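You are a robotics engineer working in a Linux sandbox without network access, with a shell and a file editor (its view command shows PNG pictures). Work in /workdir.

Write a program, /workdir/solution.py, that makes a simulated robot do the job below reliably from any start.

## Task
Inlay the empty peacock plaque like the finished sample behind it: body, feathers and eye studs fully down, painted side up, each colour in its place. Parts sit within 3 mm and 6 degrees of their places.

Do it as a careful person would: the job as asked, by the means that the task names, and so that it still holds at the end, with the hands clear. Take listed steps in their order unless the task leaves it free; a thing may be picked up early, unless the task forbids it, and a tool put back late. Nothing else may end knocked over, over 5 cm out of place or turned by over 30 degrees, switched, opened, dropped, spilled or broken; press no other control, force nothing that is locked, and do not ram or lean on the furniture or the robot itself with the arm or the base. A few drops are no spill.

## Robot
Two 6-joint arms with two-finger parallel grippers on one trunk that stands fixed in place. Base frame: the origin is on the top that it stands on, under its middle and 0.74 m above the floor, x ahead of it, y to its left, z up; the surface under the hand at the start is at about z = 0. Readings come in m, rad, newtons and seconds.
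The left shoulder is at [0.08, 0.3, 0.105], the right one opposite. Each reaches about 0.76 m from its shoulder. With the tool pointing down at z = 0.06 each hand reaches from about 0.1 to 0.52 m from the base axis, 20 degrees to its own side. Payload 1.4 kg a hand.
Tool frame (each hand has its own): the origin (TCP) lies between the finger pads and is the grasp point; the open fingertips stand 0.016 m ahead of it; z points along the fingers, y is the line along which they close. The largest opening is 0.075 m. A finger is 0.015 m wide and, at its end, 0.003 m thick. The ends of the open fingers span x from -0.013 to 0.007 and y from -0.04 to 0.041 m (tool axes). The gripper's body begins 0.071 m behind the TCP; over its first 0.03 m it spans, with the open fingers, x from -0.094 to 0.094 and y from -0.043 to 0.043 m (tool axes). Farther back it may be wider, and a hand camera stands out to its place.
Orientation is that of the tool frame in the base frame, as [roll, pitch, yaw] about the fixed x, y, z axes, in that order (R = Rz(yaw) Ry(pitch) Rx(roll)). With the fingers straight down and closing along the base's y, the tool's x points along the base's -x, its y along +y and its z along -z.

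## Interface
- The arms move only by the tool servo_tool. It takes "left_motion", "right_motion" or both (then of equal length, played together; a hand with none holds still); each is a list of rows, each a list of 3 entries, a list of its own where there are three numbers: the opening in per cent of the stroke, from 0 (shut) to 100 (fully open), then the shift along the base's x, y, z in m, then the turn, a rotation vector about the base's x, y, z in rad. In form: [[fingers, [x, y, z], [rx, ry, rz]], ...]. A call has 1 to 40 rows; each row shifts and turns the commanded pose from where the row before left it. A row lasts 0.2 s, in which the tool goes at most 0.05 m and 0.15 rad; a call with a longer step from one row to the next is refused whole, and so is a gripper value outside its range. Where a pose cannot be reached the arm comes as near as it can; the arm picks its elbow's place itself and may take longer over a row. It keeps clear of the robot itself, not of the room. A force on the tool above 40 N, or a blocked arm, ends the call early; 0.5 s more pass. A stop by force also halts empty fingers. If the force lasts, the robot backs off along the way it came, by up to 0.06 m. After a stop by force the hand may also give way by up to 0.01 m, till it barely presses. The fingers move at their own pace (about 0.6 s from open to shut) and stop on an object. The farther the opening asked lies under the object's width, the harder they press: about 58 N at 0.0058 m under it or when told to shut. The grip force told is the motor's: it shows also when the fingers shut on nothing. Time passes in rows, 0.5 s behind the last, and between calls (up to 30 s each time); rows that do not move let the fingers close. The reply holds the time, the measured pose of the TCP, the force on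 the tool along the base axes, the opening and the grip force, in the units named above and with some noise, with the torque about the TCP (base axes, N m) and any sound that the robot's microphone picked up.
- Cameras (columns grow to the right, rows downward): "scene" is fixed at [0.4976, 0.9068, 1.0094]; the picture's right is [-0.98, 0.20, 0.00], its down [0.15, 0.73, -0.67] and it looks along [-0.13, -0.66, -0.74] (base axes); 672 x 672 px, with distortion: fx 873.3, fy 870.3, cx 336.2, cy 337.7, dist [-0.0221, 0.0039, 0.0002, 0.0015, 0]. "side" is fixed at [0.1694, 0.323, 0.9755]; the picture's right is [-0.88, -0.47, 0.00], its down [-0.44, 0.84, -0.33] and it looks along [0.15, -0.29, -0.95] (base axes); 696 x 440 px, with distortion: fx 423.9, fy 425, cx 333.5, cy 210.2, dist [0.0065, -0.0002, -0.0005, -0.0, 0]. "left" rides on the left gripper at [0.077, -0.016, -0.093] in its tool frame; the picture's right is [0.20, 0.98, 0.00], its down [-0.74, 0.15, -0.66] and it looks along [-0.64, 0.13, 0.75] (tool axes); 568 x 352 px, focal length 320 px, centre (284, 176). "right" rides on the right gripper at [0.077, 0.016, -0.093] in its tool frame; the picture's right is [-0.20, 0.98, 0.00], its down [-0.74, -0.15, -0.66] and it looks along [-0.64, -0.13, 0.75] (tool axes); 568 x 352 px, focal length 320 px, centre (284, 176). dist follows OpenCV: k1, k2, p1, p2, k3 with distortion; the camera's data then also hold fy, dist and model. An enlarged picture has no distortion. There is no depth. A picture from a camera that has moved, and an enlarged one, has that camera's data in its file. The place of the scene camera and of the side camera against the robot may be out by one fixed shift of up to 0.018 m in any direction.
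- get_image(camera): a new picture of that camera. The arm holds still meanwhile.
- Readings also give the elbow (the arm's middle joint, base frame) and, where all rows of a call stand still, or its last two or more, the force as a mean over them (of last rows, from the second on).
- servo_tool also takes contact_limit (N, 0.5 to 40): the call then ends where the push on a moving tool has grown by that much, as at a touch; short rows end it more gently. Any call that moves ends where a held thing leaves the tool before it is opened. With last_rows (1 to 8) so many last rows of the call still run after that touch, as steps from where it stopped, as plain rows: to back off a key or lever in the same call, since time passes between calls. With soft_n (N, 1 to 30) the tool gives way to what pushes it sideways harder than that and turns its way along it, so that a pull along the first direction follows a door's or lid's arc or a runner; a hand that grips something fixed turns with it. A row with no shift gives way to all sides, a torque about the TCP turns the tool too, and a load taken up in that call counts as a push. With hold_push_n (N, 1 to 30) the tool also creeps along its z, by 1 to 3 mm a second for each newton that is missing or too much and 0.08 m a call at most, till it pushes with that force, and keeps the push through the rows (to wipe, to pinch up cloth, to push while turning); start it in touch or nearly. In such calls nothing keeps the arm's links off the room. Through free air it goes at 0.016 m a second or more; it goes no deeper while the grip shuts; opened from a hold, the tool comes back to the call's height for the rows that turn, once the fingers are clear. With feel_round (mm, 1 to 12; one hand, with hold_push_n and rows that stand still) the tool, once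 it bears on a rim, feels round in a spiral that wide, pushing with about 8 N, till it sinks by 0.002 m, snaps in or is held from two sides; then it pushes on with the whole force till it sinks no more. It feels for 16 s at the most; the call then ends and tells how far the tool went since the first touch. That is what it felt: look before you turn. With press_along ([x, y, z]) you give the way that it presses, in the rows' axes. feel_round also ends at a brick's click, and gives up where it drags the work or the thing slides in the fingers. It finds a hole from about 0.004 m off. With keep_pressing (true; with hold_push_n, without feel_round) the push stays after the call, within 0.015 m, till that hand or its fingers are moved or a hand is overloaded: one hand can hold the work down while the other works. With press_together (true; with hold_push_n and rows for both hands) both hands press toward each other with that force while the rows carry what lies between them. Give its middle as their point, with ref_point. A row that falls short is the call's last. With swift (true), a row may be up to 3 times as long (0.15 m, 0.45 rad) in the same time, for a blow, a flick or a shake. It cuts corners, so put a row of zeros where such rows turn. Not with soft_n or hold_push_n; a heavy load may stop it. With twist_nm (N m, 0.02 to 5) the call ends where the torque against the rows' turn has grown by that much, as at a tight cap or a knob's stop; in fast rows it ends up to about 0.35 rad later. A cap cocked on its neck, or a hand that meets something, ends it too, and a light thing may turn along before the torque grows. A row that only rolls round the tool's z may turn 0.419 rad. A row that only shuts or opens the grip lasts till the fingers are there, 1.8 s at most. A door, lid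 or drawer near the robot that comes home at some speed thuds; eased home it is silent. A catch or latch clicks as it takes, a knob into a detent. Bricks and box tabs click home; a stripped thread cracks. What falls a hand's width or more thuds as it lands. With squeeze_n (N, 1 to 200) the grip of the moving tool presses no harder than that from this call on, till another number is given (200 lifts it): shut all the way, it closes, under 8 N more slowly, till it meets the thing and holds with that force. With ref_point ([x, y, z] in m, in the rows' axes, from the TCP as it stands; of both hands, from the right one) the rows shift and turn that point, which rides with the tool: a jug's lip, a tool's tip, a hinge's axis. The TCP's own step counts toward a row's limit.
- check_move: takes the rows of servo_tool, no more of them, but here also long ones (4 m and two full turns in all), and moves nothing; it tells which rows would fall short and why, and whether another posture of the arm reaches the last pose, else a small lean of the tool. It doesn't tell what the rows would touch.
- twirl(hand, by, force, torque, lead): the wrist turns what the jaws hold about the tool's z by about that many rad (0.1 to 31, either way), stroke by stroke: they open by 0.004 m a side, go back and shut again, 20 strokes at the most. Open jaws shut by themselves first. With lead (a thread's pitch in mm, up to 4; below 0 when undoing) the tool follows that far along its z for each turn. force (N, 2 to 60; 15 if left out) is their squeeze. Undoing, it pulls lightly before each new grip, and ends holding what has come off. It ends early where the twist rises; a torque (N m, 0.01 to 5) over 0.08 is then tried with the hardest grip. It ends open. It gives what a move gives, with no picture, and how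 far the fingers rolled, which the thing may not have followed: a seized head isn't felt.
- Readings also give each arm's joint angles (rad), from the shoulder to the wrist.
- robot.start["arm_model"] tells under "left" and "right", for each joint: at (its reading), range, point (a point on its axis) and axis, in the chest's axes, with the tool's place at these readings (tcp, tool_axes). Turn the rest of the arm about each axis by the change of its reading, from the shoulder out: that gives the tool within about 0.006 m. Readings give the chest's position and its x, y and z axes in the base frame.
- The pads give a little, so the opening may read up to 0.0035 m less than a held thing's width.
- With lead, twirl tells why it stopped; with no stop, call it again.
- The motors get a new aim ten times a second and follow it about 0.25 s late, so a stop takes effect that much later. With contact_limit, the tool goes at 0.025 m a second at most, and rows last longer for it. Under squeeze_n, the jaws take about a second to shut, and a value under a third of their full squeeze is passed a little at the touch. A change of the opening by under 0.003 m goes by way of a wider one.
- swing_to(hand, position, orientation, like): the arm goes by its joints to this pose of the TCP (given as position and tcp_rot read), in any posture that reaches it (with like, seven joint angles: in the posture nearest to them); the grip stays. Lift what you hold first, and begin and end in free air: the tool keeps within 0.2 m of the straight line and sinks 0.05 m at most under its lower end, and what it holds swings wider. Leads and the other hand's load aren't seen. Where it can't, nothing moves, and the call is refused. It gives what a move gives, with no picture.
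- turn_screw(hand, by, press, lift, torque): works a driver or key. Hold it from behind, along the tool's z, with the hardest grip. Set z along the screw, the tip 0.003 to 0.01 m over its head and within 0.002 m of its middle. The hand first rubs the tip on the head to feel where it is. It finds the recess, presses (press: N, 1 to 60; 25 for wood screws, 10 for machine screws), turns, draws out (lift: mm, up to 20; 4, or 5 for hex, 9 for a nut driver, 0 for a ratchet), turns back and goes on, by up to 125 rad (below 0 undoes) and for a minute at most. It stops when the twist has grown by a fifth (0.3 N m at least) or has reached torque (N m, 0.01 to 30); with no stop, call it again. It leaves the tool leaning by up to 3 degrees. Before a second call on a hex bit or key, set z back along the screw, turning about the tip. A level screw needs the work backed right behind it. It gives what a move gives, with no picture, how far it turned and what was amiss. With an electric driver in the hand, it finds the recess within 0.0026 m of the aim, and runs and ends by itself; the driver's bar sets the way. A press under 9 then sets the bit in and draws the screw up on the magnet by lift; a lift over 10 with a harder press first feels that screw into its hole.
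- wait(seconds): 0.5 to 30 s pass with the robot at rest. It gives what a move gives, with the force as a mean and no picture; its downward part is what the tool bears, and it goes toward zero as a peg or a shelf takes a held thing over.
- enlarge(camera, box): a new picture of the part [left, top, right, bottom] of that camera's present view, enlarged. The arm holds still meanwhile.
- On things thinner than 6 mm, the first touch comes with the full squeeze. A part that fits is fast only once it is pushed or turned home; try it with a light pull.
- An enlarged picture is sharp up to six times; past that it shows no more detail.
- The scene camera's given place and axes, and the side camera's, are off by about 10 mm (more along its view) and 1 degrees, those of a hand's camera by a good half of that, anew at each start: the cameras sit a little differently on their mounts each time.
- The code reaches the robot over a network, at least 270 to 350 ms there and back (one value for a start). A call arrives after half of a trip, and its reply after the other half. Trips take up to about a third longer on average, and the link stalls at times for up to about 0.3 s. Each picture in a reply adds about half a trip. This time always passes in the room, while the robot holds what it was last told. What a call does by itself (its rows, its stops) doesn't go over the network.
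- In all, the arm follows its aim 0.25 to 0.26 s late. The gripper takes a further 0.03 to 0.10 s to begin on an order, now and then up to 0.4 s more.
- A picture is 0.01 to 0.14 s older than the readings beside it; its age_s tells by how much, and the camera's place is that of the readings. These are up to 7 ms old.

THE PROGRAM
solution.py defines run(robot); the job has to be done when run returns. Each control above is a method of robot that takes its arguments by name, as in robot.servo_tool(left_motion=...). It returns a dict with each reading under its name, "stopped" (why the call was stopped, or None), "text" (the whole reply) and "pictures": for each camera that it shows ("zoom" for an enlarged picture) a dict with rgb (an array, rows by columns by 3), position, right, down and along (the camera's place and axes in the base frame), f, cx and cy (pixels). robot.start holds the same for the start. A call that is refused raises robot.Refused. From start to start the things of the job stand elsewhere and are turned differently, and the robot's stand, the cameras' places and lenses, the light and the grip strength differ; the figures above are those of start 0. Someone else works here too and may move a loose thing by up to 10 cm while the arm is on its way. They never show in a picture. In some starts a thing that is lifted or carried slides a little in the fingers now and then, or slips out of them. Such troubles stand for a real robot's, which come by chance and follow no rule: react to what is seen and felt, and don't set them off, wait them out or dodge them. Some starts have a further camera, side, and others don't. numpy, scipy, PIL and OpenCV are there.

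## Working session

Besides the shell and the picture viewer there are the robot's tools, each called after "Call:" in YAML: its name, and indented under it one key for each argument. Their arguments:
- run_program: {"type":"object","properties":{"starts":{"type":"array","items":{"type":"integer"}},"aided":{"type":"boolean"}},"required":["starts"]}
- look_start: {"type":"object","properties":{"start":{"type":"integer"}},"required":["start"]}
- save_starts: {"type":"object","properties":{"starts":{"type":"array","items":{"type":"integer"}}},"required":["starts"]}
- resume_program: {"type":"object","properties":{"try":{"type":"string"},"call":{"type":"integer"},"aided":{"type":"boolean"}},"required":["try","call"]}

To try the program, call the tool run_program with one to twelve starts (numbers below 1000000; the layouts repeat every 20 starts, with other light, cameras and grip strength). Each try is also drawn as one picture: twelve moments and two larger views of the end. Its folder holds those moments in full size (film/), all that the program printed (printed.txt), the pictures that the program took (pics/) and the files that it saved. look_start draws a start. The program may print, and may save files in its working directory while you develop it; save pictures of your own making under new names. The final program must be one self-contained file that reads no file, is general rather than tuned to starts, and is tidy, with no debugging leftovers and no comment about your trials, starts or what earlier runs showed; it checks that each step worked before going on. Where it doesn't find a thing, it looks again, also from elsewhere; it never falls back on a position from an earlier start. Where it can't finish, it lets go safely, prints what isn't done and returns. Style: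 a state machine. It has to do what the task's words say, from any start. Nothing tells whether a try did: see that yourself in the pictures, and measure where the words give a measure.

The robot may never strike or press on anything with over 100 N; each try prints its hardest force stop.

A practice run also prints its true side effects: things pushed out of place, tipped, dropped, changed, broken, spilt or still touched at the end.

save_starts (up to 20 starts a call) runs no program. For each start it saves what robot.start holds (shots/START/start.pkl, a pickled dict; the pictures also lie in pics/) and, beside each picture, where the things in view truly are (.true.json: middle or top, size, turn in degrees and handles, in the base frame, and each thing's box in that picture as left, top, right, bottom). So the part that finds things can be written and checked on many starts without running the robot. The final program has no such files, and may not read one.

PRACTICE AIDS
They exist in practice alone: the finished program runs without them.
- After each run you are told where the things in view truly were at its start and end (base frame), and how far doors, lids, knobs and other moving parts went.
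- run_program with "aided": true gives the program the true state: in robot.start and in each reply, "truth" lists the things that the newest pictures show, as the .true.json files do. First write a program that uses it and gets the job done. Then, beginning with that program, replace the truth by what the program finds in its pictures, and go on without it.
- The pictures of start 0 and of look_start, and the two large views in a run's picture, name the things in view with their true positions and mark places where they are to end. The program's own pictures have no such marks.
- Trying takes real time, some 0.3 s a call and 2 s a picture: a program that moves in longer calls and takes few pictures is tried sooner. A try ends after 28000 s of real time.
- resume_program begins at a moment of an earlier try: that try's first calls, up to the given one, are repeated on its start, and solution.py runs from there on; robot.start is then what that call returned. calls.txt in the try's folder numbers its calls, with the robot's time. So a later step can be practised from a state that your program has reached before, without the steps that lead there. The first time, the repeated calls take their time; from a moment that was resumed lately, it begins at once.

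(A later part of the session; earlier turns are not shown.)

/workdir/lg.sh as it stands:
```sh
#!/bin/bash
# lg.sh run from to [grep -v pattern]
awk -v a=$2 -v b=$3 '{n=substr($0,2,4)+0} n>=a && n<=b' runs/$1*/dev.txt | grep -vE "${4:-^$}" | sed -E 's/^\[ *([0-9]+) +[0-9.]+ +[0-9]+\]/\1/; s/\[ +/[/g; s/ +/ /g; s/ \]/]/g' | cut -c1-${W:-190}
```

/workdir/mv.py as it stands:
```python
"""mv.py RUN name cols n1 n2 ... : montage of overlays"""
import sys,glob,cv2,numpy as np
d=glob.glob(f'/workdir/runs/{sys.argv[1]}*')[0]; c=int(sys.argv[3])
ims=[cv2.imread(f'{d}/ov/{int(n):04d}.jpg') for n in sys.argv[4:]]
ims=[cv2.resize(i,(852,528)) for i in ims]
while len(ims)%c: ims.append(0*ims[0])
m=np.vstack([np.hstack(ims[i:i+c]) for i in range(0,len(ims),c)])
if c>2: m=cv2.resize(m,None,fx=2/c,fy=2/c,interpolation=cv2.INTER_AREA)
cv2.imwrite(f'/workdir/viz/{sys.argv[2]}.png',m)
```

```bash
cd /workdir && sed -n 149,242p src/c_vision.py; sed -n 252,262p src/a_geometry.py
```

```text
class Fit:
    """A fitted pose, its covariance in its own axes, and how well the edges bear it out."""

    pose: np.ndarray
    covariance: np.ndarray
    support: float
    count: int

    @property
    def good(self):
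        return self.support > 0.55 and self.count >= 25


def find_edges(view, shape, paint, pose, others, reach):
    """Search across the shape's visible edges, reach pixels either way, for their places in the view.

    A wide search goes by the paint's border, a narrow one by the sharpest change of colour.
    Returns the model points, the pixels found, the normals and which searches succeeded.
    """
    points, tangents, outward, outline = shape.edges(apply(inv(pose), view.eye))
    world = apply(pose, points)
    keep = view.sees(world) & (outline | (reach <= 4))
    keep[keep] = ~hidden(view, world[keep], others, 1.2 * MM)
    points, world, outline = points[keep], world[keep], outline[keep]
    if not len(points):
        return points, np.zeros((0, 2)), np.zeros((0, 2)), np.zeros(0, bool)
    pixels = view.project(world)
    along = unit(view.project(apply(pose, points + 0.1 * MM * tangents[keep])) - pixels)
    normals = np.c_[along[:, 1], -along[:, 0]]
    normals *= np.where(((view.project(apply(pose, points + 0.1 * MM * outward[keep])) - pixels)
                         * normals).sum(1) < 0, -1, 1)[:, None]
    step, band = (reach / 12, 4) if reach > 4 else (0.5, 5)
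    offsets = np.arange(-round(reach / step) - band, round(reach / step) + band + 1) * step
    lines = pixels[:, None] + offsets[:, None] * normals[:, None]
    total = np.cumsum(sample(view.paint(paint), lines), 1)
    inner = (total[:, band:-band] - total[:, :-2 * band]) / band
    if reach > 4:
        strength, least = inner - (total[:, 2 * band:] - total[:, band:-band]) / band, 0.35
    else:
        light = sum(sample(view.light, lines + k * along[:, None]) for k in (-1.5, 0, 1.5)) / 3
        change = light[:, band + 1:-band + 1] - light[:, band - 1:-band - 1]
        change /= GAMMA * (light.mean(1, keepdims=True) + 0.002) ** (1 - 1 / GAMMA)
        strength, least = norm(change, axis=-1), 0.012
    offsets = offsets[band:-band]
    favour = np.exp(-0.5 * (offsets / reach) ** 2) * (1 if reach > 4 else 0.3 + inner)
    best = np.clip((strength * favour).argmax(1), 1, len(offsets) - 2)
    rows = np.arange(len(best))
    before, peak, after = (strength[rows, best + k] for k in (-1, 0, 1))
    nudge = np.clip(0.5 * (before - after) / np.minimum(before - 2 * peak + after, -1e-6), -1, 1)
    found = pixels + (offsets[best] + step * (nudge + 0.5 * (reach > 4)))[:, None] * normals
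    valid = (peak > least) & (sample(view.blocked, found, 1.0) < 0.5)
    if reach <= 4:
        within = found[:, None] - np.array([1.2, 2.7, 4 * view.scale])[:, None] * normals[:, None]
        valid &= sample(view.paint(paint), within).max(1) > 0.2
    return points, found, normals, valid


def fit_pose(views, shape, paint, pose, spread, others=(), reach=20, attached=()):
    """Fit a shape's pose to its edges in the views.

    spread is the uncertainty of the given pose along and about its own axes, others are the
    shapes and poses that may hide it, and reach is how many plain pixels it may be off.
    attached holds the shape, paint, pose and others of each further thing that moves with it.
    """
    start, prior = pose, np.diag(np.asarray(spread, float) ** -2)
    pieces = [(shape, paint, pose, others), *attached]
    widest = reach * max(view.scale for view in views)
    reaches = [r for r in widest * 0.72 ** np.arange(12) if r > 4.5] + [4, 4, 3, 2.5]
    for reach in reaches:
        edges = []
        for view, (shape, paint, origin, others) in product(views, pieces):
            place = inv(start) @ origin
            points, *rest = find_edges(view, shape, paint, pose @ place, others, reach)
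            edges.append((view, apply(place, points), *rest))
        for _ in range(3):
            information, misses = prior.copy(), []
            pull = prior @ vector_of(inv(start) @ pose)
            for view, points, found, normals, valid in edges:
                points, found, normals = points[valid], found[valid], normals[valid]
                to_camera = view.from_base @ pose
                local = apply(to_camera, points)
                depth = np.maximum(local[:, 2:], 5 * MM)
                miss = ((local[:, :2] / depth * view.focal + view.middle - found) * normals).sum(1)
                slope = np.c_[normals, -(normals * local[:, :2] / depth).sum(1)] * view.focal / depth
                slope = slope @ to_camera[:3, :3]
                jacobian = np.c_[slope, np.cross(points, slope)]
                width = 0.25 * reach
                weight = 1 / (1 + (miss / width) ** 2) / (2 * width) ** 2
                information += jacobian.T @ (jacobian * weight[:, None])
                pull += jacobian.T @ (weight * miss)
                misses.append(miss)
            pose = pose @ pose_of(-np.linalg.solve(information, pull))
    count = int((np.abs(np.concatenate(misses)) < 1.3).sum())
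    return Fit(pose, inv(information), count / max(1, sum(len(points) for _, points, *_ in edges)), count)

# Sections of a finger in the tool frame: z, least and greatest x, inner and outer face.
FINGER = np.array([[-64.4, -94, 7, 4, 27], [-53.3, -65.3, 6.9, 3.1, 24.2], [-12.4, -28.2, 6.8, 0.5, 7.1],
                   [1.5, -16.6, 6.5, 0, 4.9], [15.6, -4.4, 6.2, 0, 2.6]]) * MM


def finger_rings(gap):
    """Ring stacks of both fingers at the given opening."""
    rings = np.array([[[x0, y0, z], [x1, y0, z], [x1, y1, z], [x0, y1, z]] for z, x0, x1, y0, y1 in FINGER])
    rings[..., 1] += gap / 2
    return [rings, rings[:, ::-1] * [1, -1, 1]]
```

```bash
cd /workdir && grep -E "APPROACH|PRINT|check " runs/018_start154/dev.txt | sed -E 's/^\[ *([0-9]+) +[0-9.]+ +[0-9]+\]/\1/; s/ +/ /g' | cut -c1-200 | sed -n 5,42p; W=260 ./lg.sh 018_start154 168 176 det;  W=330 ./lg.sh 018_start154 250 256 det
```

```text
52 check every row is in reach
55 check every row is in reach
60 STATE APPROACH the body blue at [ 410.6 -226.4 -2.1 0. 0.5 -74.8] seat right tilt 0 cost 0.1 goal [284.5 -15.7 20. 0. 0. 0.7]
86 STATE APPROACH feather 6 purple at [ 348.3 -318.7 -2.9 0.1 -0. -87.1] seat right tilt 0 cost 0.1 goal [ 333.6 -126.6 20. 0. 0. -79.3]
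108 STATE APPROACH feather 5 teal at [463.5 276.5 2.6 0.1 -0.4 77.6] seat left tilt 22 cost 2.2 goal [389.3 -98.5 20. 0. 0. -47.3]
130 STATE APPROACH feather 1 green at [575.6 168.9 -0.5 0. -0.1 36.6] stage left tilt 28 cost 4.6 goal [ 139.2 -61.2 0. -0. -0. -150. ]
147 STATE APPROACH feather 1 green at [ 139.2 -61.2 0. -0. -0. -150. ] seat left tilt 0 cost 0.1 goal [330.7 96.3 20. 0. 0. 80.7]
170 STATE APPROACH feather 2 purple at [323.2 270.8 3.1 -0.1 -0.4 111.3] seat left tilt 0 cost 0.1 goal [387.2 69.7 20. 0. 0. 48.7]
175 PRINT grip: the fingers did not close on the part
180 STATE APPROACH feather 2 purple at [357.3 335. -1. 0.3 0. 124.9] seat left tilt 0 cost 0.4 goal [387.2 69.7 20. 0. 0. 48.7]
202 STATE APPROACH feather 3 teal at [ 231.7 278.4 -0.8 -0.2 0.4 -115.4] seat left tilt 8 cost 1.5 goal [420.9 17.2 20. 0. 0. 16.7]
203 check every row is in reach
206 check every row is in reach
227 STATE APPROACH feather 4 green at [ 133.7 -197.1 -0.2 -0.1 0.5 -76.1] stage right tilt 10 cost 6.0 goal [ 375. -267.5 0. 0. 0. 90. ]
229 check every row is in reach
232 check right hand would fall short: row 1 (row 1: the arm would meet the robot's body; short by 0.01 m and 0.0 rad; no clear posture reaches the last pose from here; i
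232 STATE APPROACH feather 4 green at [ 133.4 -199.1 -0.9 -0.1 0.2 -76.2] stage right tilt 0 cost 6.4 goal [ 375. -267.5 0. 0. 0. 90. ]
233 check every row is in reach
236 check right hand would fall short: row 1 (row 1: the arm would meet the robot's body; short by 0.012 m and 0.0 rad; no clear posture reaches the last pose from here; 
236 STATE APPROACH feather 4 green at [ 133.7 -197.8 -0.6 -0.3 0.5 -76.4] stage right tilt 20 cost 6.2 goal [ 375. -267.5 0. 0. 0. 90. ]
237 check every row is in reach
240 check right hand would fall short: row 1 (row 1: the arm would meet the robot's body; short by 0.006 m and 0.0 rad; no clear posture reaches the last pose from here; 
240 STATE APPROACH feather 4 green at [ 133.9 -198.5 -1.7 2. 0.5 -75.9] stage right tilt 8 cost 6.8 goal [ 375. -292.5 0. -0. -0. -90. ]
241 check every row is in reach
244 check right hand would fall short: row 1 (row 1: the arm would meet the robot's body; short by 0.016 m and 0.017 rad; no clear posture reaches the last pose from here
244 STATE APPROACH feather 4 green at [ 133.8 -197.7 -0.2 -0.1 0.4 -76.4] stage right tilt 16 cost 6.5 goal [160.8 -1.2 0. 0. 0. -30. ]
245 check every row is in reach
248 check right hand would fall short: row 1 (row 1: the arm would meet the robot's body; short by 0.017 m and 0.0 rad; no clear posture reaches the last pose from here; 
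248 STATE APPROACH feather 4 green at [ 133.9 -198. 0.3 -0.1 0.1 -76.4] stage right tilt 20 cost 6.7 goal [ 381.2 -290.8 0. 0. 0. -60. ]
249 check every row is in reach
252 check every row is in reach
254 PRINT grip: the right arm fell short of a pose
258 check every row is in reach
260 STATE APPROACH feather 4 green at [ 133.6 -197. -0.2 -0.2 0.4 -76.4] stage right tilt 8 cost 7.1 goal [ 375. -267.5 0. 0. 0. 90. ]
261 check every row is in reach
264 check right hand would fall short: row 1 (row 1: the arm would meet the robot's body; short by 0.01 m and 0.0 rad; no clear posture reaches the last pose from here; i
264 STATE APPROACH feather 4 green at [ 133.5 -197.3 -0.3 0.1 0.3 -76.3] stage right tilt 0 cost 7.2 goal [ 375. -267.5 0. 0. 0. 90. ]
265 check every row is in reach
168 servo l 3 g64 [0. 0. 0.] [0. 0. 0.] -> [333.1 83.7 46.6] F [-1.4 0.7 -0.2] gap 48.0 {'squeeze_n': 30.0} 
169 servo l 6 g64 [-0.4 0.3 55.] [-0. 0. 0.] -> [331.3 85.4 98.2] F [-0.4 0.9 -1.6] gap 48.0 
169 STATE CHECK 
170 look l x1.0 q [-44. 18. -1. -21. -1. -54.]
170 fit sight_seat cream [311.6 -15.8 28.3 -0.3 0.2 -0.1] moved [-0.9 -0.4 0.3 -0.3 0.2 -0.8] s0.96 n624
170 seated feather [0.2 0.6 -0.3 0.5 -0.7 0.2] True s0.95 n162
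170 STATE CHOOSE missing {} known 13
170 STATE APPROACH feather 2 purple at [323.2 270.8 3.1 -0.1 -0.4 111.3] seat left tilt 0 cost 0.1 goal [387.2 69.7 20. 0. 0. 48.7]
171 servo l 6 g75 [-1.1 175.3 -13.3] [1.2 0. 30.] -> [329.8 257.7 87.2] F [-2. 0. -0.5] gap 55.9 
172 look l x1.0 q [-16. 3. 20. -26. -0. -52.]
172 fit approach purple [321. 268.9 -2.8 0.4 0.5 111.6] moved [-0.1 0. -0.3 0.2 0.1 -0.] s0.88 n197
172 STATE GRIP 
173 servo l 10 g75 [-0.9 1.4 -43.3] [0.3 1. 0.9] -> [328.4 260. 44.3] F [0.9 0.2 0.6] gap 55.9 
174 servo l 5 g75 [0.7 -1. -20.4] [-0.2 0.2 -0.6] -> [330.3 259. 25.2] F [0.5 -0.5 0.6] gap 55.9 
175 servo l 3 g0 [0. 0. 0.] [0. 0. 0.] -> [330. 259. 24.4] F [0.3 -0.2 0.2] gap 0.4 {'squeeze_n': 30.0} 
175 PRINT grip: the fingers did not close on the part
175 STATE RECOVER 
176 servo l 6 g0 [0. 0. 0.] [0. 0. 0.] -> [330. 259. 24.4] F [1. -0.6 -0.7] gap 0.4 
250 servo r 7 g75 [-4. 34.6 -2.7] [-36.8 -2.3 -14.7] -> [137. -176.8 77.5] F [1.4 1.3 1.] gap 55.9 
251 look r x1.0 q [69. -0. 33. -14. -5. 16.]
251 fit approach green [133.5 -199.3 -1.3 1.3 0.3 -75.5] moved [-0.1 0.1 -0.1 0.3 0.4 0.1] s0.85 n182
252 check every row is in reach
252 STATE GRIP 
253 servo r 9 g75 [-1.1 -19.3 -32.7] [0.5 -0.9 1.1] -> [135.6 -195.9 44.9] F [-0.4 -0.2 0.6] gap 55.9 
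254 servo r 5 g75 [0.3 -0.1 -20.1] [0.6 -0.2 0.1] -> [135.4 -195.4 30.8] F [-0.4 0. 1.] gap 55.9 {'right hand out of reach, approached as far as the arm can': "row 4 (row 4: the arm would meet the robot's body; short by 0.005 m and 0.0 rad)"}
254 PRINT grip: the right arm fell short of a pose
254 STATE RECOVER 
255 servo r 6 g75 [0. 0. 0.] [0. 0. 0.] -> [135.4 -195.4 30.7] F [0.7 0.9 1.3] gap 55.9 
256 servo r 3 g85 [0. 0. 0.] [0. 0. 0.] -> [135.5 -195.5 30.6] F [-1.3 -0.4 0.9] gap 64.0 {'squeeze_n': 30.0} 
```

```bash
cd /workdir && grep -E "APPROACH|PRINT|READ_S|INSPECT|SURVEY" runs/018_start137/dev.txt | sed -E 's/^\[ *([0-9]+) +[0-9.]+ +[0-9]+\]/\1/; s/ +/ /g' | cut -c1-170;  W=220 ./lg.sh 018_start137 136 156 "det |look"
```

```text
33 STATE READ_SAMPLE plaque [315.8 79.8 28. 0. 0. 0.1] [ 0.5 -0.2 0.3 0.3 0.2 2.8] [ 1.2 3.2 -1.1 0. 0.5 0. ] [ 0.7 0.2 -0.1 0.8 -2.4 0.2] [ 4.2 -1.2 -11.2 -0.1 0.6 0.1]
37 STATE SURVEY blue green purple teal green teal purple orange yellow pink yellow orange pink
56 STATE APPROACH the body blue at [ 454.7 -147.6 1.2 -0.3 -0.4 -45.4] seat right tilt 8 cost 0.4 goal [287.8 79.8 20. 0. 0. 0.1]
79 STATE APPROACH feather 6 purple at [ 344.8 -183.9 0.4 -0.3 0.2 -107.2] seat right tilt 0 cost 0.1 goal [335.7 -31.6 20. 0. 0. -79.9]
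100 STATE APPROACH feather 5 teal at [443.4 380.4 0.6 0.1 -0.3 86.3] seat left tilt 8 cost 0.4 goal [391.7 -4.2 20. 0. 0. -47.9]
128 STATE APPROACH feather 1 green at [162.4 -83.7 0.1 0.5 -0.1 -92.7] seat left tilt 0 cost 0.1 goal [335.3 191.3 20. 0. 0. 80.1]
148 PRINT the green part is not down in the seat of feather 1
148 STATE APPROACH None green at [335.9 187.7 23.3 -11.7 -2.1 82.3] stage left tilt 8 cost 7.3 goal [402.5 350. 0. 0. 0. 0. ]
165 STATE APPROACH feather 1 green at [402.5 350. 0. 0. 0. 0. ] seat left tilt 0 cost 0.1 goal [335.3 191.3 20. 0. 0. 80.1]
187 STATE APPROACH feather 2 purple at [282.6 341.1 -0. 0. -0.2 108.3] seat left tilt 0 cost 0.6 goal [391.4 164.1 20. 0. 0. 48.1]
215 STATE APPROACH feather 3 teal at [167.5 328.2 0.5 0.4 0.2 122. ] stage left tilt 20 cost 4.9 goal [375. 337.5 0. -0. -0. -90. ]
235 STATE APPROACH feather 3 teal at [375. 337.5 0. -0. -0. -90. ] seat left tilt 0 cost 0.1 goal [424.6 111.2 20. 0. 0. 16.1]
257 STATE APPROACH feather 4 green at [589.6 289.1 -1.2 -0.1 0.2 -96.8] drag left tilt 25 cost 19.5 goal [531.7 304.6 -1.2 -0.1 0.2 -96.8]
274 STATE SURVEY blue green purple teal green teal purple orange yellow pink yellow orange pink
300 STATE APPROACH stud 1 orange at [ 324.8 -358.4 -1.3 -0. 0.1 -0. ] stage right tilt 0 cost 3.4 goal [135. -55. 0. 0. 0. 90.]
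318 STATE APPROACH stud 1 orange at [135. -55. 0. 0. 0. 90.] seat left tilt 0 cost 0.4 goal [333.3 192.3 20. 0. 0. 139.6]
321 PRINT the orange part is not where it was
328 STATE APPROACH stud 1 orange at [138.3 -60.3 0.6 0.2 0.1 0. ] seat left tilt 0 cost 0.4 goal [333.3 192.3 20. 0. 0. 49.6]
331 PRINT the orange part is not where it was
337 STATE APPROACH stud 1 orange at [136.5 -59.4 -0.3 -0.1 -0.1 -0. ] seat left tilt 0 cost 0.4 goal [333.3 192.3 20. 0. 0. 49.6]
339 PRINT the orange part is not where it was
345 STATE SURVEY blue green purple teal green teal purple orange yellow pink yellow orange pink
381 STATE APPROACH stud 1 orange at [133.7 -58.7 -0.2 -0. 0.4 -0. ] seat left tilt 0 cost 0.4 goal [333.3 192.3 20. 0. 0. 64.6]
383 PRINT the orange part is not where it was
387 STATE APPROACH stud 1 orange at [136.7 -58.5 -0.9 -0.1 0.2 0. ] seat left tilt 0 cost 0.4 goal [333.3 192.3 20. 0. 0. 49.6]
389 PRINT the orange part is not where it was
395 STATE SURVEY blue green purple teal green teal purple orange yellow pink yellow orange pink
427 STATE APPROACH stud 1 orange at [135. -55.4 -0.9 0.1 0.1 -0. ] seat left tilt 0 cost 0.4 goal [333.3 192.3 20. 0. 0. 49.6]
450 STATE APPROACH stud 2 yellow at [ 550.8 -277.6 -1.3 -0.1 -0.1 0. ] stage right tilt 10 cost 3.6 goal [135. -55. 0. 0. 0. 180.]
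467 STATE APPROACH stud 2 yellow at [135. -55. 0. 0. 0. 180.] seat left tilt 0 cost 0.4 goal [ 392.3 164.3 20. -0. -0. -132. ]
478 PRINT align: the seat of stud 2 is not recognised
488 STATE INSPECT 
492 STATE APPROACH stud 2 yellow at [ 195. 125. 0. -0. -0. -150.] seat left tilt 0 cost 0.5 goal [ 381.5 175.7 20. -0. -0. -133.1]
513 STATE APPROACH stud 3 pink at [ 343.3 -301.9 -0.8 -0.1 -0.1 -0. ] stage right tilt 0 cost 3.4 goal [180. 65. 0. 0. 0. 75.]
530 STATE APPROACH stud 3 pink at [180. 65. 0. 0. 0. 75.] seat left tilt 0 cost 0.4 goal [412.2 121.7 20. 0. 0. 150. ]
554 STATE APPROACH stud 5 orange at [ 468.6 -247.4 -1.8 -0.1 0. -0. ] seat right tilt 0 cost 0.5 goal [378. 7.8 20. 0. 0. -64.2]
578 STATE APPROACH stud 6 pink at [ 293.7 -286.8 0.6 -0.1 0.3 -0. ] seat right tilt 0 cost 0.4 goal [321.1 -18.9 20. 0. 0. 53.8]
600 STATE SURVEY blue green purple teal green teal purple orange yellow pink yellow orange pink
627 STATE SURVEY blue green purple teal green teal purple orange yellow pink yellow orange pink
654 STATE INSPECT 
658 PRINT not done: the green part for feather 4
658 PRINT not done: the yellow part for stud 4
136 servo l 4 g0 [-0. 0. 20.] [-0. 0. 0.] -> [161.4 -83.6 41.7] F [-0.4 1.7 -0.7] gap 40.3 
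136 STATE CARRY 
137 servo l 3 g0 [-0. 0.1 34.9] [-0. 0. 0.] -> [161.8 -84. 76.2] F [0.3 1.1 -1.] gap 40.3 
138 servo l 32 g0 [171.9 268. 1.1] [-0.6 1. 173.3] -> [333.5 183.7 79.7] F [3.9 -0.4 0.9] gap 40.3 
139 servo l 9 g0 [0.2 0.3 -19.4] [-0.6 -0. 0.2] -> [332.6 183.7 60.5] F [-0.9 -0.4 -0.5] gap 40.3 
139 STATE ALIGN 
140 fit sight_held green [331.8 193.6 34.8 3. -0.9 77.9] moved [2.7 1.6 -2.6 1.3 -2.6 -2.6] s0.48 n106
140 fit sight_held green [333.1 195.7 47.7 19. -20.7 76.7] moved [-2.1 0.7 7.5 0.2 2.5 -2.6] s0.57 n106
140 fit sight_held green [331.6 194.5 33.9 3.5 -1.6 78.1] moved [-3.1 2. -4.5 1. 11. -2.6] s0.48 n108
140 fit sight_held green [330.7 192.8 35.5 4.6 1.5 78.6] moved [1.7 2.5 -1.8 3.8 -1.8 -1.9] s0.64 n116
140 fit sight_held green [330.5 192.5 35.7 4.5 2.3 78.8] moved [7.2 2.7 0.4 4.4 -15.5 -1.] s0.63 n115
140 fit sight_held green [328.8 189. 28.7 -11.4 16.3 80.2] moved [12.4 3.7 -4. 1.1 -10.5 1.] s0.42 n86
140 fit sight_held green [335.2 205.7 35.3 19.8 -26.3 76.3] moved [3.9 0.3 -3. -2.5 -1.9 -1.7] s0.43 n81
140 fit sight_held green [331.7 194.8 33.6 3.4 -2.2 78.1] moved [-1.4 2. 0.9 0.6 10.6 -2.6] s0.50 n112
140 fit sight_held green [331.1 193.5 34.8 4.3 0.2 78.4] moved [2.5 2.3 3.5 2.9 -2.6 -2.] s0.56 n107
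140 fit sight_held green [329.8 191.6 29.5 -8.4 10.5 80.3] moved [6.3 3.3 -0. -0. -2.1 0.2] s0.37 n79
140 fit sight_held green [328.9 189.2 28.1 -11.5 16. 80.1] moved [10. 3.7 0.9 0.8 -10.7 0.8] s0.41 n84
140 fit sight_seat cream [313.6 80.8 28. -0.1 0.6 0.2] moved [-2.3 1. 0. -0.1 0.6 0.1] s0.99 n154
141 servo l 11 g0 [-0.2 0.3 -1.4] [-2.5 -3.2 1.6] -> [332.4 184.5 59.1] F [-1.8 0.4 -0.4] gap 40.3 rel [0.5 0.1 14. -0.1 -0. -0.1] tips 7.3 
141 STATE INSERT 
142 servo l 5 g0 [-0. -0.5 -6.] [0. 0.1 0.1] -> [333.7 184.6 55.2] F [1.8 -1.3 1.7] gap 40.3 rel [0.8 -1.3 10.1 -0.5 0. 0.] tips 7.3 
143 servo l 8 g0 [-1.3 -0.6 -8.1] [0.1 0.4 -0.] -> [332.1 183.7 47.6] F [-0.2 -0.5 0.1] gap 40.3 rel [-0.4 0.3 2.5 0.1 0. -0.2] tips 7.3 
144 servo l 16 g0 [-2.5 2.3 -4.9] [0.5 0.7 -0.2] -> [332.4 184.3 45.8] F [-0.8 0.6 3.3] gap 40.3 rel [0.2 -0. 0.7 -0.2 0.2 -0.3] tips 7.3 
144 STATE RELEASE 
145 servo l 2 g0 [3.2 -0.9 4.7] [-0.7 -1. -0.1] -> [332.6 184.4 46.3] F [4.1 -1.7 1.4] gap 40.3 
146 servo l 3 g64 [0. 0. 0.] [0. 0. 0.] -> [334.9 183.3 47.1] F [0.8 -0.1 1.] gap 48.4 {'squeeze_n': 30.0} 
147 servo l 6 g64 [-0.1 0. 55.1] [0. 0. -0.] -> [331.5 184.1 97.3] F [-1.5 -1.1 -1.3] gap 48.4 
147 STATE CHECK 
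148 fit sight_seat cream [314.7 80.1 28. 0. 0.6 -0.4] moved [-1.1 0.3 -0. 0. 0.6 -0.5] s0.91 n159
148 seated feather [-3.5 -1.4 3.5 -10. 5.3 3.] False s0.92 n159
148 PRINT the green part is not down in the seat of feather 1
148 STATE CHOOSE missing {} known 13
148 STATE APPROACH None green at [335.9 187.7 23.3 -11.7 -2.1 82.3] stage left tilt 8 cost 7.3 goal [402.5 350. 0. 0. 0. 0.]
149 servo l 2 g75 [-9.8 -0.2 7.1] [3.6 -6.4 2.1] -> [323.8 183.7 107.9] F [1.9 0.5 1.5] gap 56.3 
150 fit approach green [336. 186.4 23.5 -12.3 -1.7 82.3] moved [-1.3 -0.4 0.1 -0.3 0.6 0.] s0.81 n139
150 STATE GRIP 
151 servo l 9 g75 [7.2 0.2 -37.6] [-0.1 -0.1 -0.2] -> [328. 183.8 69.1] F [-0.4 -0.8 -0.8] gap 56.3 
152 servo l 8 g75 [2.4 0.1 1.] [-0.3 0. 0.2] -> [332.2 184.5 70.8] F [0.2 0.2 0.5] gap 56.3 
153 servo l 5 g75 [-1.2 -0.6 -20.5] [-0.1 0.3 -0.2] -> [331.7 183.5 53.2] F [0.7 0. 0.8] gap 56.3 
154 servo l 8 g75 [-0.7 0.4 -2.9] [0. 0.3 0.1] -> [330.1 184.2 49.2] F [-0.1 0.7 2.3] gap 56.3 
155 servo l 3 g0 [0. 0. 0.] [0. 0. 0.] -> [330.6 184.2 48.9] F [-0.5 0.1 0.1] gap 40.3 {'squeeze_n': 30.0} 
156 servo l 4 g0 [-0. 0. 20.] [0. 0. 0.] -> [329.5 184.3 64.4] F [-0.8 0. -1.1] gap 40.3 
156 STATE CARRY 
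```

View /workdir/runs/018_start137/film.png

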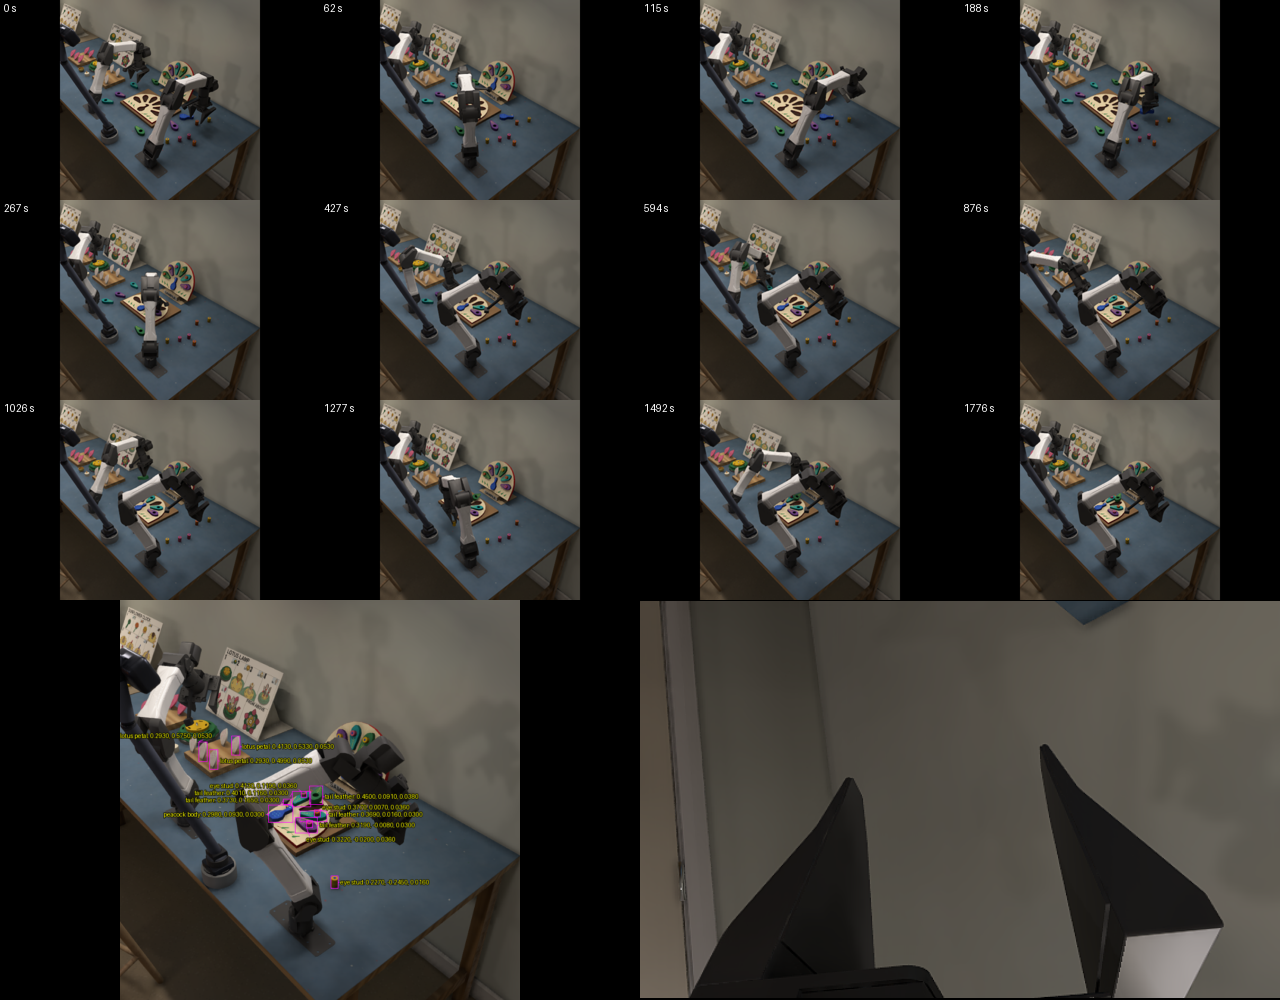

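```bash
cd /workdir && W=200 ./lg.sh 018_start137 258 274 "det " | head -30; ls runs/018_start137/ov | grep jpg | sed -n '/026[0-9]/p' | tr '\n' ' '; python3 mv.py 018_start137 d1_b 2 140 260 $(ls runs/018_start137/ov | grep jpg | sed -n '/026[5-9]/p' | head -1 | cut -c1-4) 321
```

```text
258 servo l 11 g75 [143.1 180.3 -21.2] [2.7 -25.2 -20.9] -> [568.6 289.2 80.2] F [-7.6 0.9 -1.2] gap 56.0 
259 look l x1.0 q [-1. 41. -31. -35. -2. -8.]
259 fit approach green [592. 289.6 -0.7 0.4 0.3 -96.] moved [-0. 0.1 -0.1 0. 0.2 0.2] s0.97 n234
259 STATE DRAG 
260 servo l 3 g0 [0. 0. 0.] [0. 0. 0.] -> [570.1 287.2 80.1] F [0.6 -0.3 0.5] gap 0.6 {'squeeze_n': 30.0} 
261 servo l 9 g0 [22.4 -0.9 -30.7] [0.4 -0.2 0.6] -> [590.8 287.7 46.3] F [-1.9 -0.6 -0.6] gap 0.6 
262 servo l 8 g0 [1.4 -1.1 2.5] [0.2 -0.3 0.] -> [592.6 286.9 51.1] F [-0.7 -1.4 -0.2] gap 0.6 
263 servo l 5 g0 [-0. -0.6 -21.7] [-0. 0.2 0.] -> [593.6 286.5 33.4] F [1.3 0.1 1.1] gap 0.6 
264 servo l 8 g0 [-1. -0.2 -4.] [0. 0.5 0.] -> [594.4 286.3 32.2] F [-1.9 -0.1 1.1] gap 0.6 
265 servo l 9 g0 [-60. 15.6 0.2] [0. -0. 0.] -> [534. 300. 25.4] F [2.1 -0.5 1.1] gap 0.3 
266 servo l 6 g0 [-0.1 -0. 55.] [-0. -0. 0.] -> [529.7 302.7 74.2] F [-0.4 -0.3 -1.6] gap 0.3 
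266 STATE SEARCH 
267 servo l 13 g100 [-54.6 44.4 72.3] [59.9 22.6 -59.8] -> [476.2 345.6 152.] F [-5.7 3.2 -2.1] gap 11.9 
268 look l x1.0 q [-12. 20. -2. -32. 34. -77.]
269 servo l 4 g100 [-15.6 -68.9 -28.4] [3. -3.2 14.8] -> [461.5 276.4 123.8] F [3.9 -1.9 1.] gap 12.2 
270 look l x1.0 q [-23. 34. -15. -16. 41. -45.]
271 servo l 13 g100 [5.3 -3.5 15.1] [-63.7 -9.4 66.] -> [465.8 272.8 139.3] F [-8.2 -0.9 -4.7] gap 12.2 
272 look l x1.0 q [3. 34. -32. -10. -17. 0.]
273 servo l 7 g100 [110. 12.1 46.] [-31.9 -17.2 23.3] -> [577.1 284.1 188.4] F [5.6 3.1 2.5] gap 12.2 
274 look l x1.0 q [13. 36. -31. -41. -44. 30.]
274 STATE SURVEY blue green purple teal green teal purple orange yellow pink yellow orange pink
0268.jpg [ WARN:0@0.017] global loadsave.cpp:275 findDecoder imread_('/workdir/runs/018_start137/ov/0260.jpg'): can't open/read file: check file path/integrity
Traceback (most recent call last):
  File "/workdir/mv.py", line 5, in <module>
    ims=[cv2.resize(i,(852,528)) for i in ims]
         ~~~~~~~~~~^^^^^^^^^^^^^
cv2.error: OpenCV(4.12.0) /io/opencv/modules/imgproc/src/resize.cpp:4208: error: (-215:Assertion failed) !ssize.empty() in function 'resize'
```

```bash
cd /workdir && python3 mv.py 018_start137 d1_b 2 140 259 268 321; W=200 ./lg.sh 018_start137 319 322
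```

```text
319 servo r 17 g35 [117.2 -372.8 226.] [12.4 -35.7 -109.5] -> [251.2 -422.3 309.2] F [-1.6 0.2 -4.4] gap 26.7 
320 servo l 17 g45 [-111. -482. -217.2] [12.5 33.9 -109.8] -> [134.1 -55.5 92.9] F [0.4 -4.1 1.] gap 12.8 
321 look l x1.0 q [-78. 30. -16. -14. -0. -0.]
321 det orange [477.8 -253.8 0.3 0. 0.1 0.] q93 
321 fit approach orange [137. -58.7 0.3 0. 0. 90.] moved [-3.7 -2. 0.3 0. -0. -0.] s0.19 n16
321 PRINT the orange part is not where it was
321 STATE SEARCH 
322 servo l 21 g100 [21.6 39. 136.] [-24. 66.9 101.8] -> [155.8 -18. 227.2] F [-3.3 1.3 -2.9] gap 12.8 
```

View /workdir/viz/d1_b.png

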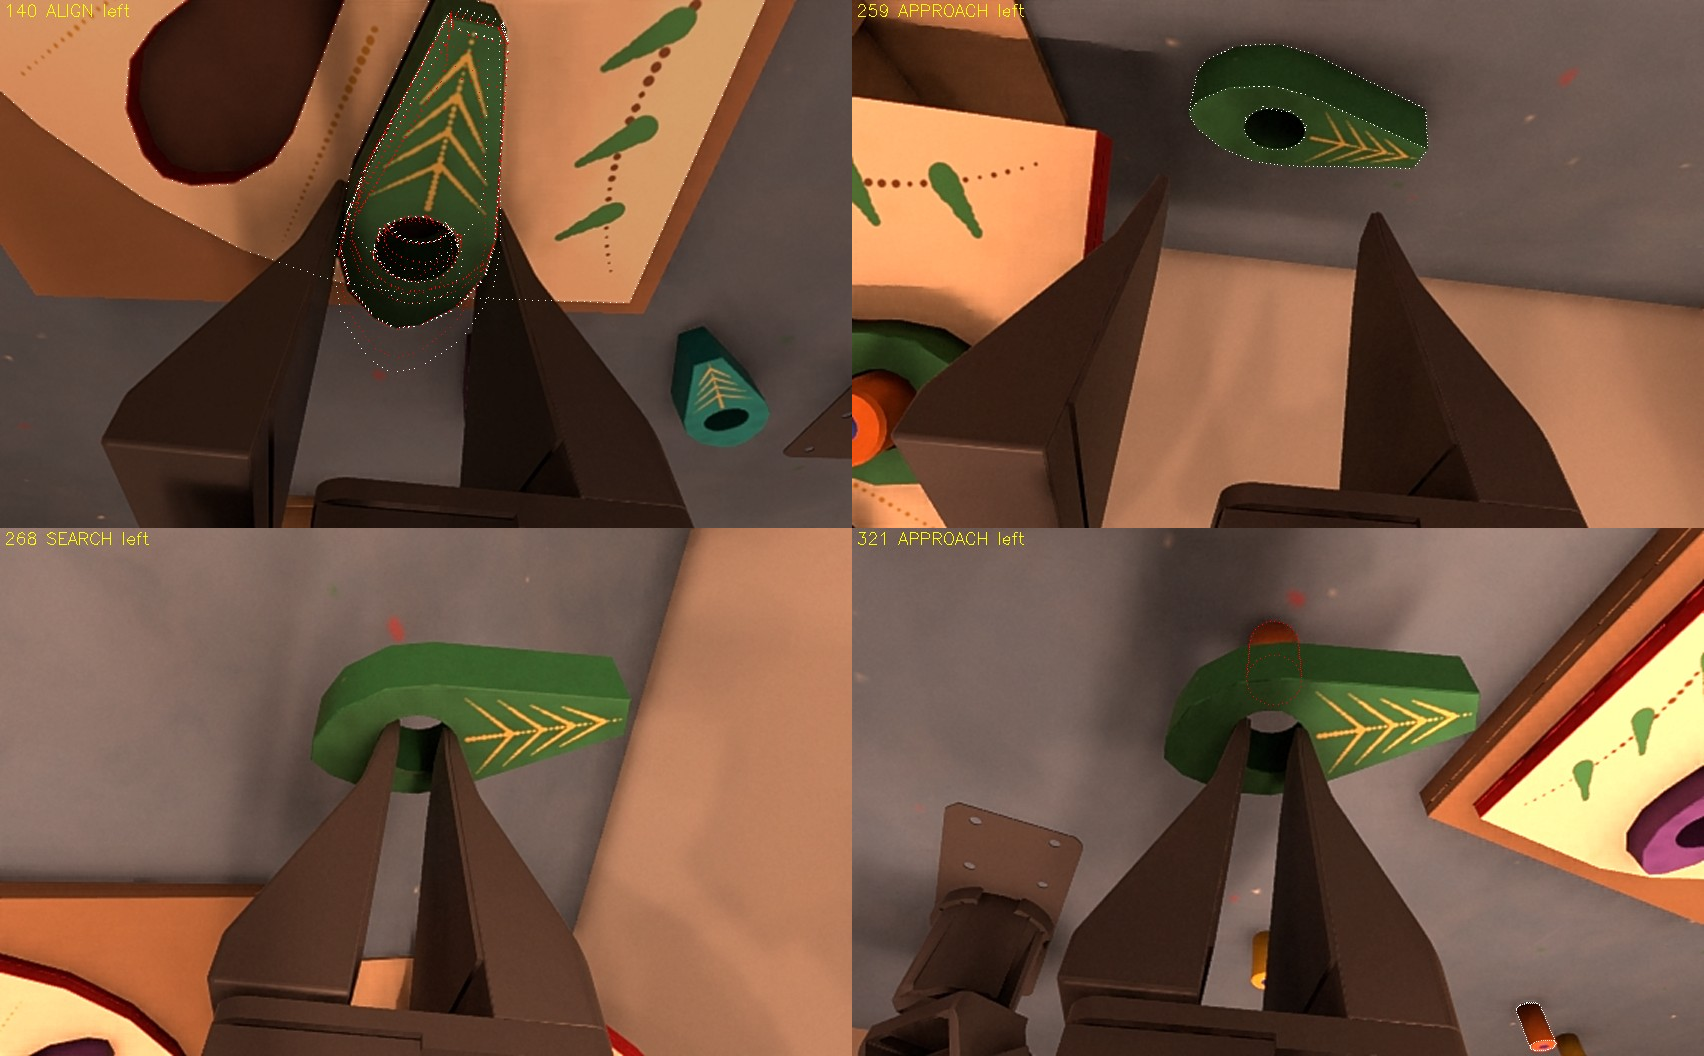

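```bash
cd /workdir && W=170 ./lg.sh 018_start142 286 301 "det |look" | grep -E "fit|seated|rel" | cut -c1-170 | tail -16; sed -n 1,122p src/c_vision.py
```

```text
286 fit sight_held green [332.7 148.7 34.7 3. -1.8 79.9] moved [2.5 1.1 -0.3 1.5 -2.6 -1.5] s0.78 n117
286 fit sight_seat cream [313. 36.7 25.1 0.2 0.9 1.3] moved [-5.2 0.1 -2.9 0.2 0.9 -0.4] s0.99 n123
287 servo l 10 g0 [-2.4 0.1 -4.9] [-3. 0.4 1.3] -> [337.2 132.1 63.7] F [-0.5 -1.2 -0.2] gap 40.1 rel [-0.1 -1. 14.3 -0.2 0.1 0.] tips 10.6 
288 servo l 8 g0 [-0.9 0.2 -0.3] [0.1 0.1 -0.] -> [334.7 131.7 63.5] F [1.1 0.1 -0.1] gap 40.1 rel [-0.9 1.5 14.2 0.2 -0. 0.] tips 10.6 
289 servo l 8 g0 [0.8 0.4 -0.1] [-0. -0.1 -0.] -> [335.4 132.5 63.3] F [-0.8 -0.8 -1.2] gap 40.1 rel [0. 0.9 14. 0.1 -0. 0.1] tips 10.6 
290 fit sight_held green [329.3 146.5 29.8 1.5 1.9 81.6] moved [-0.4 0.3 0.4 1.1 0.5 0.2] s0.81 n123
290 fit sight_seat cream [313.7 36.6 25.2 0.1 1. 1.4] moved [-4.5 -0. -2.8 0.1 1. -0.3] s0.93 n131
291 servo l 9 g0 [0.9 0.1 -0.3] [0.1 -1.2 -0.1] -> [337.6 132.7 63.7] F [0.1 0.8 0.1] gap 40.1 rel [0.2 -1. 14.6 -0.2 0.1 -0.1] tips 9.8 
292 servo l 8 g0 [-1. -0.1 -0.5] [0.1 0.1 0.] -> [336.9 133.1 62.8] F [-0.9 1. -1.3] gap 40.1 rel [0.7 -0.2 13.8 -0.1 -0.3 0.1] tips 9.8 
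293 servo l 8 g0 [-0.3 -0.3 0.1] [-0.2 0.1 -0.1] -> [336.3 132.2 62.7] F [-0.5 -0.7 -0.3] gap 40.1 rel [-0.5 0.2 13.6 -0.1 0.1 -0.2] tips 9.8 
294 servo l 4 g0 [0.1 0.4 -5.7] [0.1 0. 0.2] -> [337.2 132. 59.1] F [-0.2 -0.1 1.3] gap 40.1 rel [-0.5 -0.9 10. -0.3 0.2 0.1] tips 9.8 
295 servo l 8 g0 [-0.8 0.6 -8.1] [0.2 0.3 -0.1] -> [336.2 132. 53.8] F [-1.7 1.7 2.1] gap 40.1 rel [-0.7 0.2 4.7 -0.2 0.1 -0.1] tips 9.8 
296 servo l 35 g0 [-2.3 1.6 -0.2] [0.5 0.7 0.] -> [335.6 133.3 53.4] F [-2.6 1.6 1.7] gap 40.1 rel [0.4 1. 4.3 -0.2 0.3 0.6] tips 9.8 
297 servo l 16 g0 [-0.9 0.7 -4.7] [-0.3 -0.1 0.6] -> [335. 133.4 52.] F [-0.6 0.5 4.] gap 40.1 rel [0.3 1.5 2.8 -0.4 0.5 0.6] tips 9.8 
301 fit sight_seat cream [313.3 35.9 25.2 0.2 0.9 0.9] moved [-5. -0.7 -2.8 0.2 0.9 -0.8] s0.99 n152
301 seated feather [-2.7 -0.7 3.6 -8.6 5.8 1.4] False s0.93 n168


# --------------------------------------------------------------------------------- vision

# Hue range in degrees, saturation range and least brightness of each paint, after white balance.
PAINTS = {
    "green": (112, 158, 0.33, 1.1, 0.04), "teal": (160, 193, 0.48, 1.1, 0.04),
    "blue": (214, 242, 0.50, 1.1, 0.04), "purple": (250, 318, 0.28, 1.1, 0.04),
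    "pink": (322, 357, 0.36, 0.78, 0.08), "orange": (12, 31, 0.68, 1.1, 0.08),
    "yellow": (35, 58, 0.62, 1.1, 0.08), "cream": (29, 62, 0.14, 0.46, 0.33),
    "table": (178, 222, 0.06, 0.46, 0.08), "dark": (-60, 420, -0.1, 1.1, -0.1),
}
FEATHER_PAINTS = ("green", "teal", "purple")
STUD_PAINTS = ("pink", "orange", "yellow")
SHAPE_OF = {"blue": BODY, **dict.fromkeys(FEATHER_PAINTS, FEATHER), **dict.fromkeys(STUD_PAINTS, STUD)}
CREAM, GREY = np.array([1.11, 1.0, 0.81]), np.array([1.05, 1.0, 0.94])     # tints of the plaque and the fingers
CLIPPED = 250
GAMMA = 2.2
PICTURE, FOCAL = np.array([568, 352]), 320.0     # of a hand camera, in pixels


def sample(image, pixels, beyond=0.0):
    """Interpolated values of an image at pixel positions."""
    count = pixels.size // 2
    table = np.zeros((count // 256 + 1, 256, 2), np.float32)
    table.reshape(-1, 2)[:count] = pixels.reshape(-1, 2)
    values = cv2.remap(image, table, None, cv2.INTER_LINEAR, borderValue=(beyond,) * 3)
    return values.reshape((-1,) + image.shape[2:])[:count].reshape(pixels.shape[:-1] + image.shape[2:])


class View:
    """A hand camera's picture, placed by the arm's present calibration."""

    def __init__(self, arm, picture, gap):
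        self.arm, self.gap = arm, gap
        self.rgb = np.asarray(picture["rgb"])
        self.size = np.array(self.rgb.shape[1::-1])
        self.focal = picture["f"]
        self.middle = np.array([picture["cx"], picture["cy"]]) - 0.5
        told = shift(*picture["position"])
        told[:3, :3] = np.c_[picture["right"], picture["down"], picture["along"]]
        self.reading = arm.joints(pose_of(vector_of(told)) @ inv(arm.told_mount))
        self.scale = self.focal / FOCAL
        self.robot = np.zeros((0, 4))
        self.refresh()

    def refresh(self):
        """Take up a changed calibration."""
        self.tool = self.arm.tool(self.reading + self.arm.offsets)
        self.place(self.tool @ self.arm.mount)
        self.paints = {}
        for name in ("hsv", "light", "blocked"):
            self.__dict__.pop(name, None)

    def place(self, pose):
        self.pose, self.from_base, self.eye = pose, inv(pose), pose[:3, 3]

    def project(self, points):
        local = apply(self.from_base, points)
        pixels = local[..., :2] / np.maximum(local[..., 2:], 5 * MM) * self.focal + self.middle
        return np.clip(pixels, -8000, 8000)

    def relative(self, fit):
        return replace(fit, pose=self.from_base @ fit.pose)

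    def point_at(self, pixel, z):
        """Where the ray through a pixel meets the level z, or None."""
        ray = self.pose[:3, :3] @ [*(pixel - self.middle) / self.focal, 1]
        return self.eye + ray * (z - self.eye[2]) / ray[2] if ray[2] < -0.15 else None

    @cached_property
    def light(self):
        return cv2.GaussianBlur(np.float32(self.rgb / 255) ** GAMMA, (0, 0), 0.8)

    @cached_property
    def hsv(self):
        """The balanced colours; overexposed pixels are taken to be at least as warm as the plaque."""
        balanced = self.rgb * np.float32(self.arm.white / 255)
        red, green, blue = np.moveaxis(balanced, -1, 0)
        np.maximum(red, CREAM[0] * green, out=red, where=self.rgb[..., 0] > CLIPPED, casting="unsafe")
        np.minimum(blue, CREAM[2] * green, out=blue, where=self.rgb[..., :2].min(2) > CLIPPED, casting="unsafe")
        return cv2.cvtColor(cv2.GaussianBlur(balanced, (0, 0), 0.8), cv2.COLOR_RGB2HSV)

    def tints(self, mask):
        """The colours of the well exposed pixels in a mask, relative to their green."""
        pixels = self.rgb[(mask > 0.5) & (self.rgb.max(2) <= CLIPPED)] + 0.5
        return pixels / pixels[:, 1:2]

    def paint(self, name):
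        """How surely each pixel shows the paint, from 0 to 1."""
        if name not in self.paints:
            hue, saturation, value = np.moveaxis(self.hsv, -1, 0)
            first, last, pale, deep, dim = PAINTS[name]
            off = np.abs((hue - (first + last) / 2 + 180) % 360 - 180) - (last - first) / 2
            sure = (ramp(off, 3, -3) * ramp(saturation, pale - 0.05, pale + 0.05)
                    * ramp(saturation, deep + 0.05, deep - 0.05) * ramp(value, dim - 0.02, dim + 0.02))
            self.paints[name] = np.float32(sure * ramp(value, 0.42, 0.32) if name == "dark" else sure)
        return self.paints[name]

    def finger_mask(self):
        mask = np.zeros(self.rgb.shape[:2], np.float32)
        for rings in finger_rings(self.gap):
            pixels = np.int32(self.project(apply(self.tool, rings)))
            for pair in zip(pixels, pixels[1:]):
                cv2.fillConvexPoly(mask, cv2.convexHull(np.vstack(pair)), 1)
        return mask

    @cached_property
    def blocked(self):
        """1 where the fingers or the arms may be in the way."""
        mask = self.finger_mask()
        for ball in self.robot:
            depth = apply(self.from_base, ball[:3])[2]
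            if depth > ball[3]:
                radius = 1.2 * self.focal * ball[3] / depth
                cv2.circle(mask, tuple(map(int, self.project(ball[:3]))), int(radius), 1, -1)
        width = 2 * int(self.scale * (2 if self.arm.calibrated else 24)) + 1
        return cv2.dilate(mask, cv2.getStructuringElement(cv2.MORPH_ELLIPSE, (width, width)))

    def sees(self, points):
        return sample(self.blocked, self.project(points), 1.0) < 0.5
```

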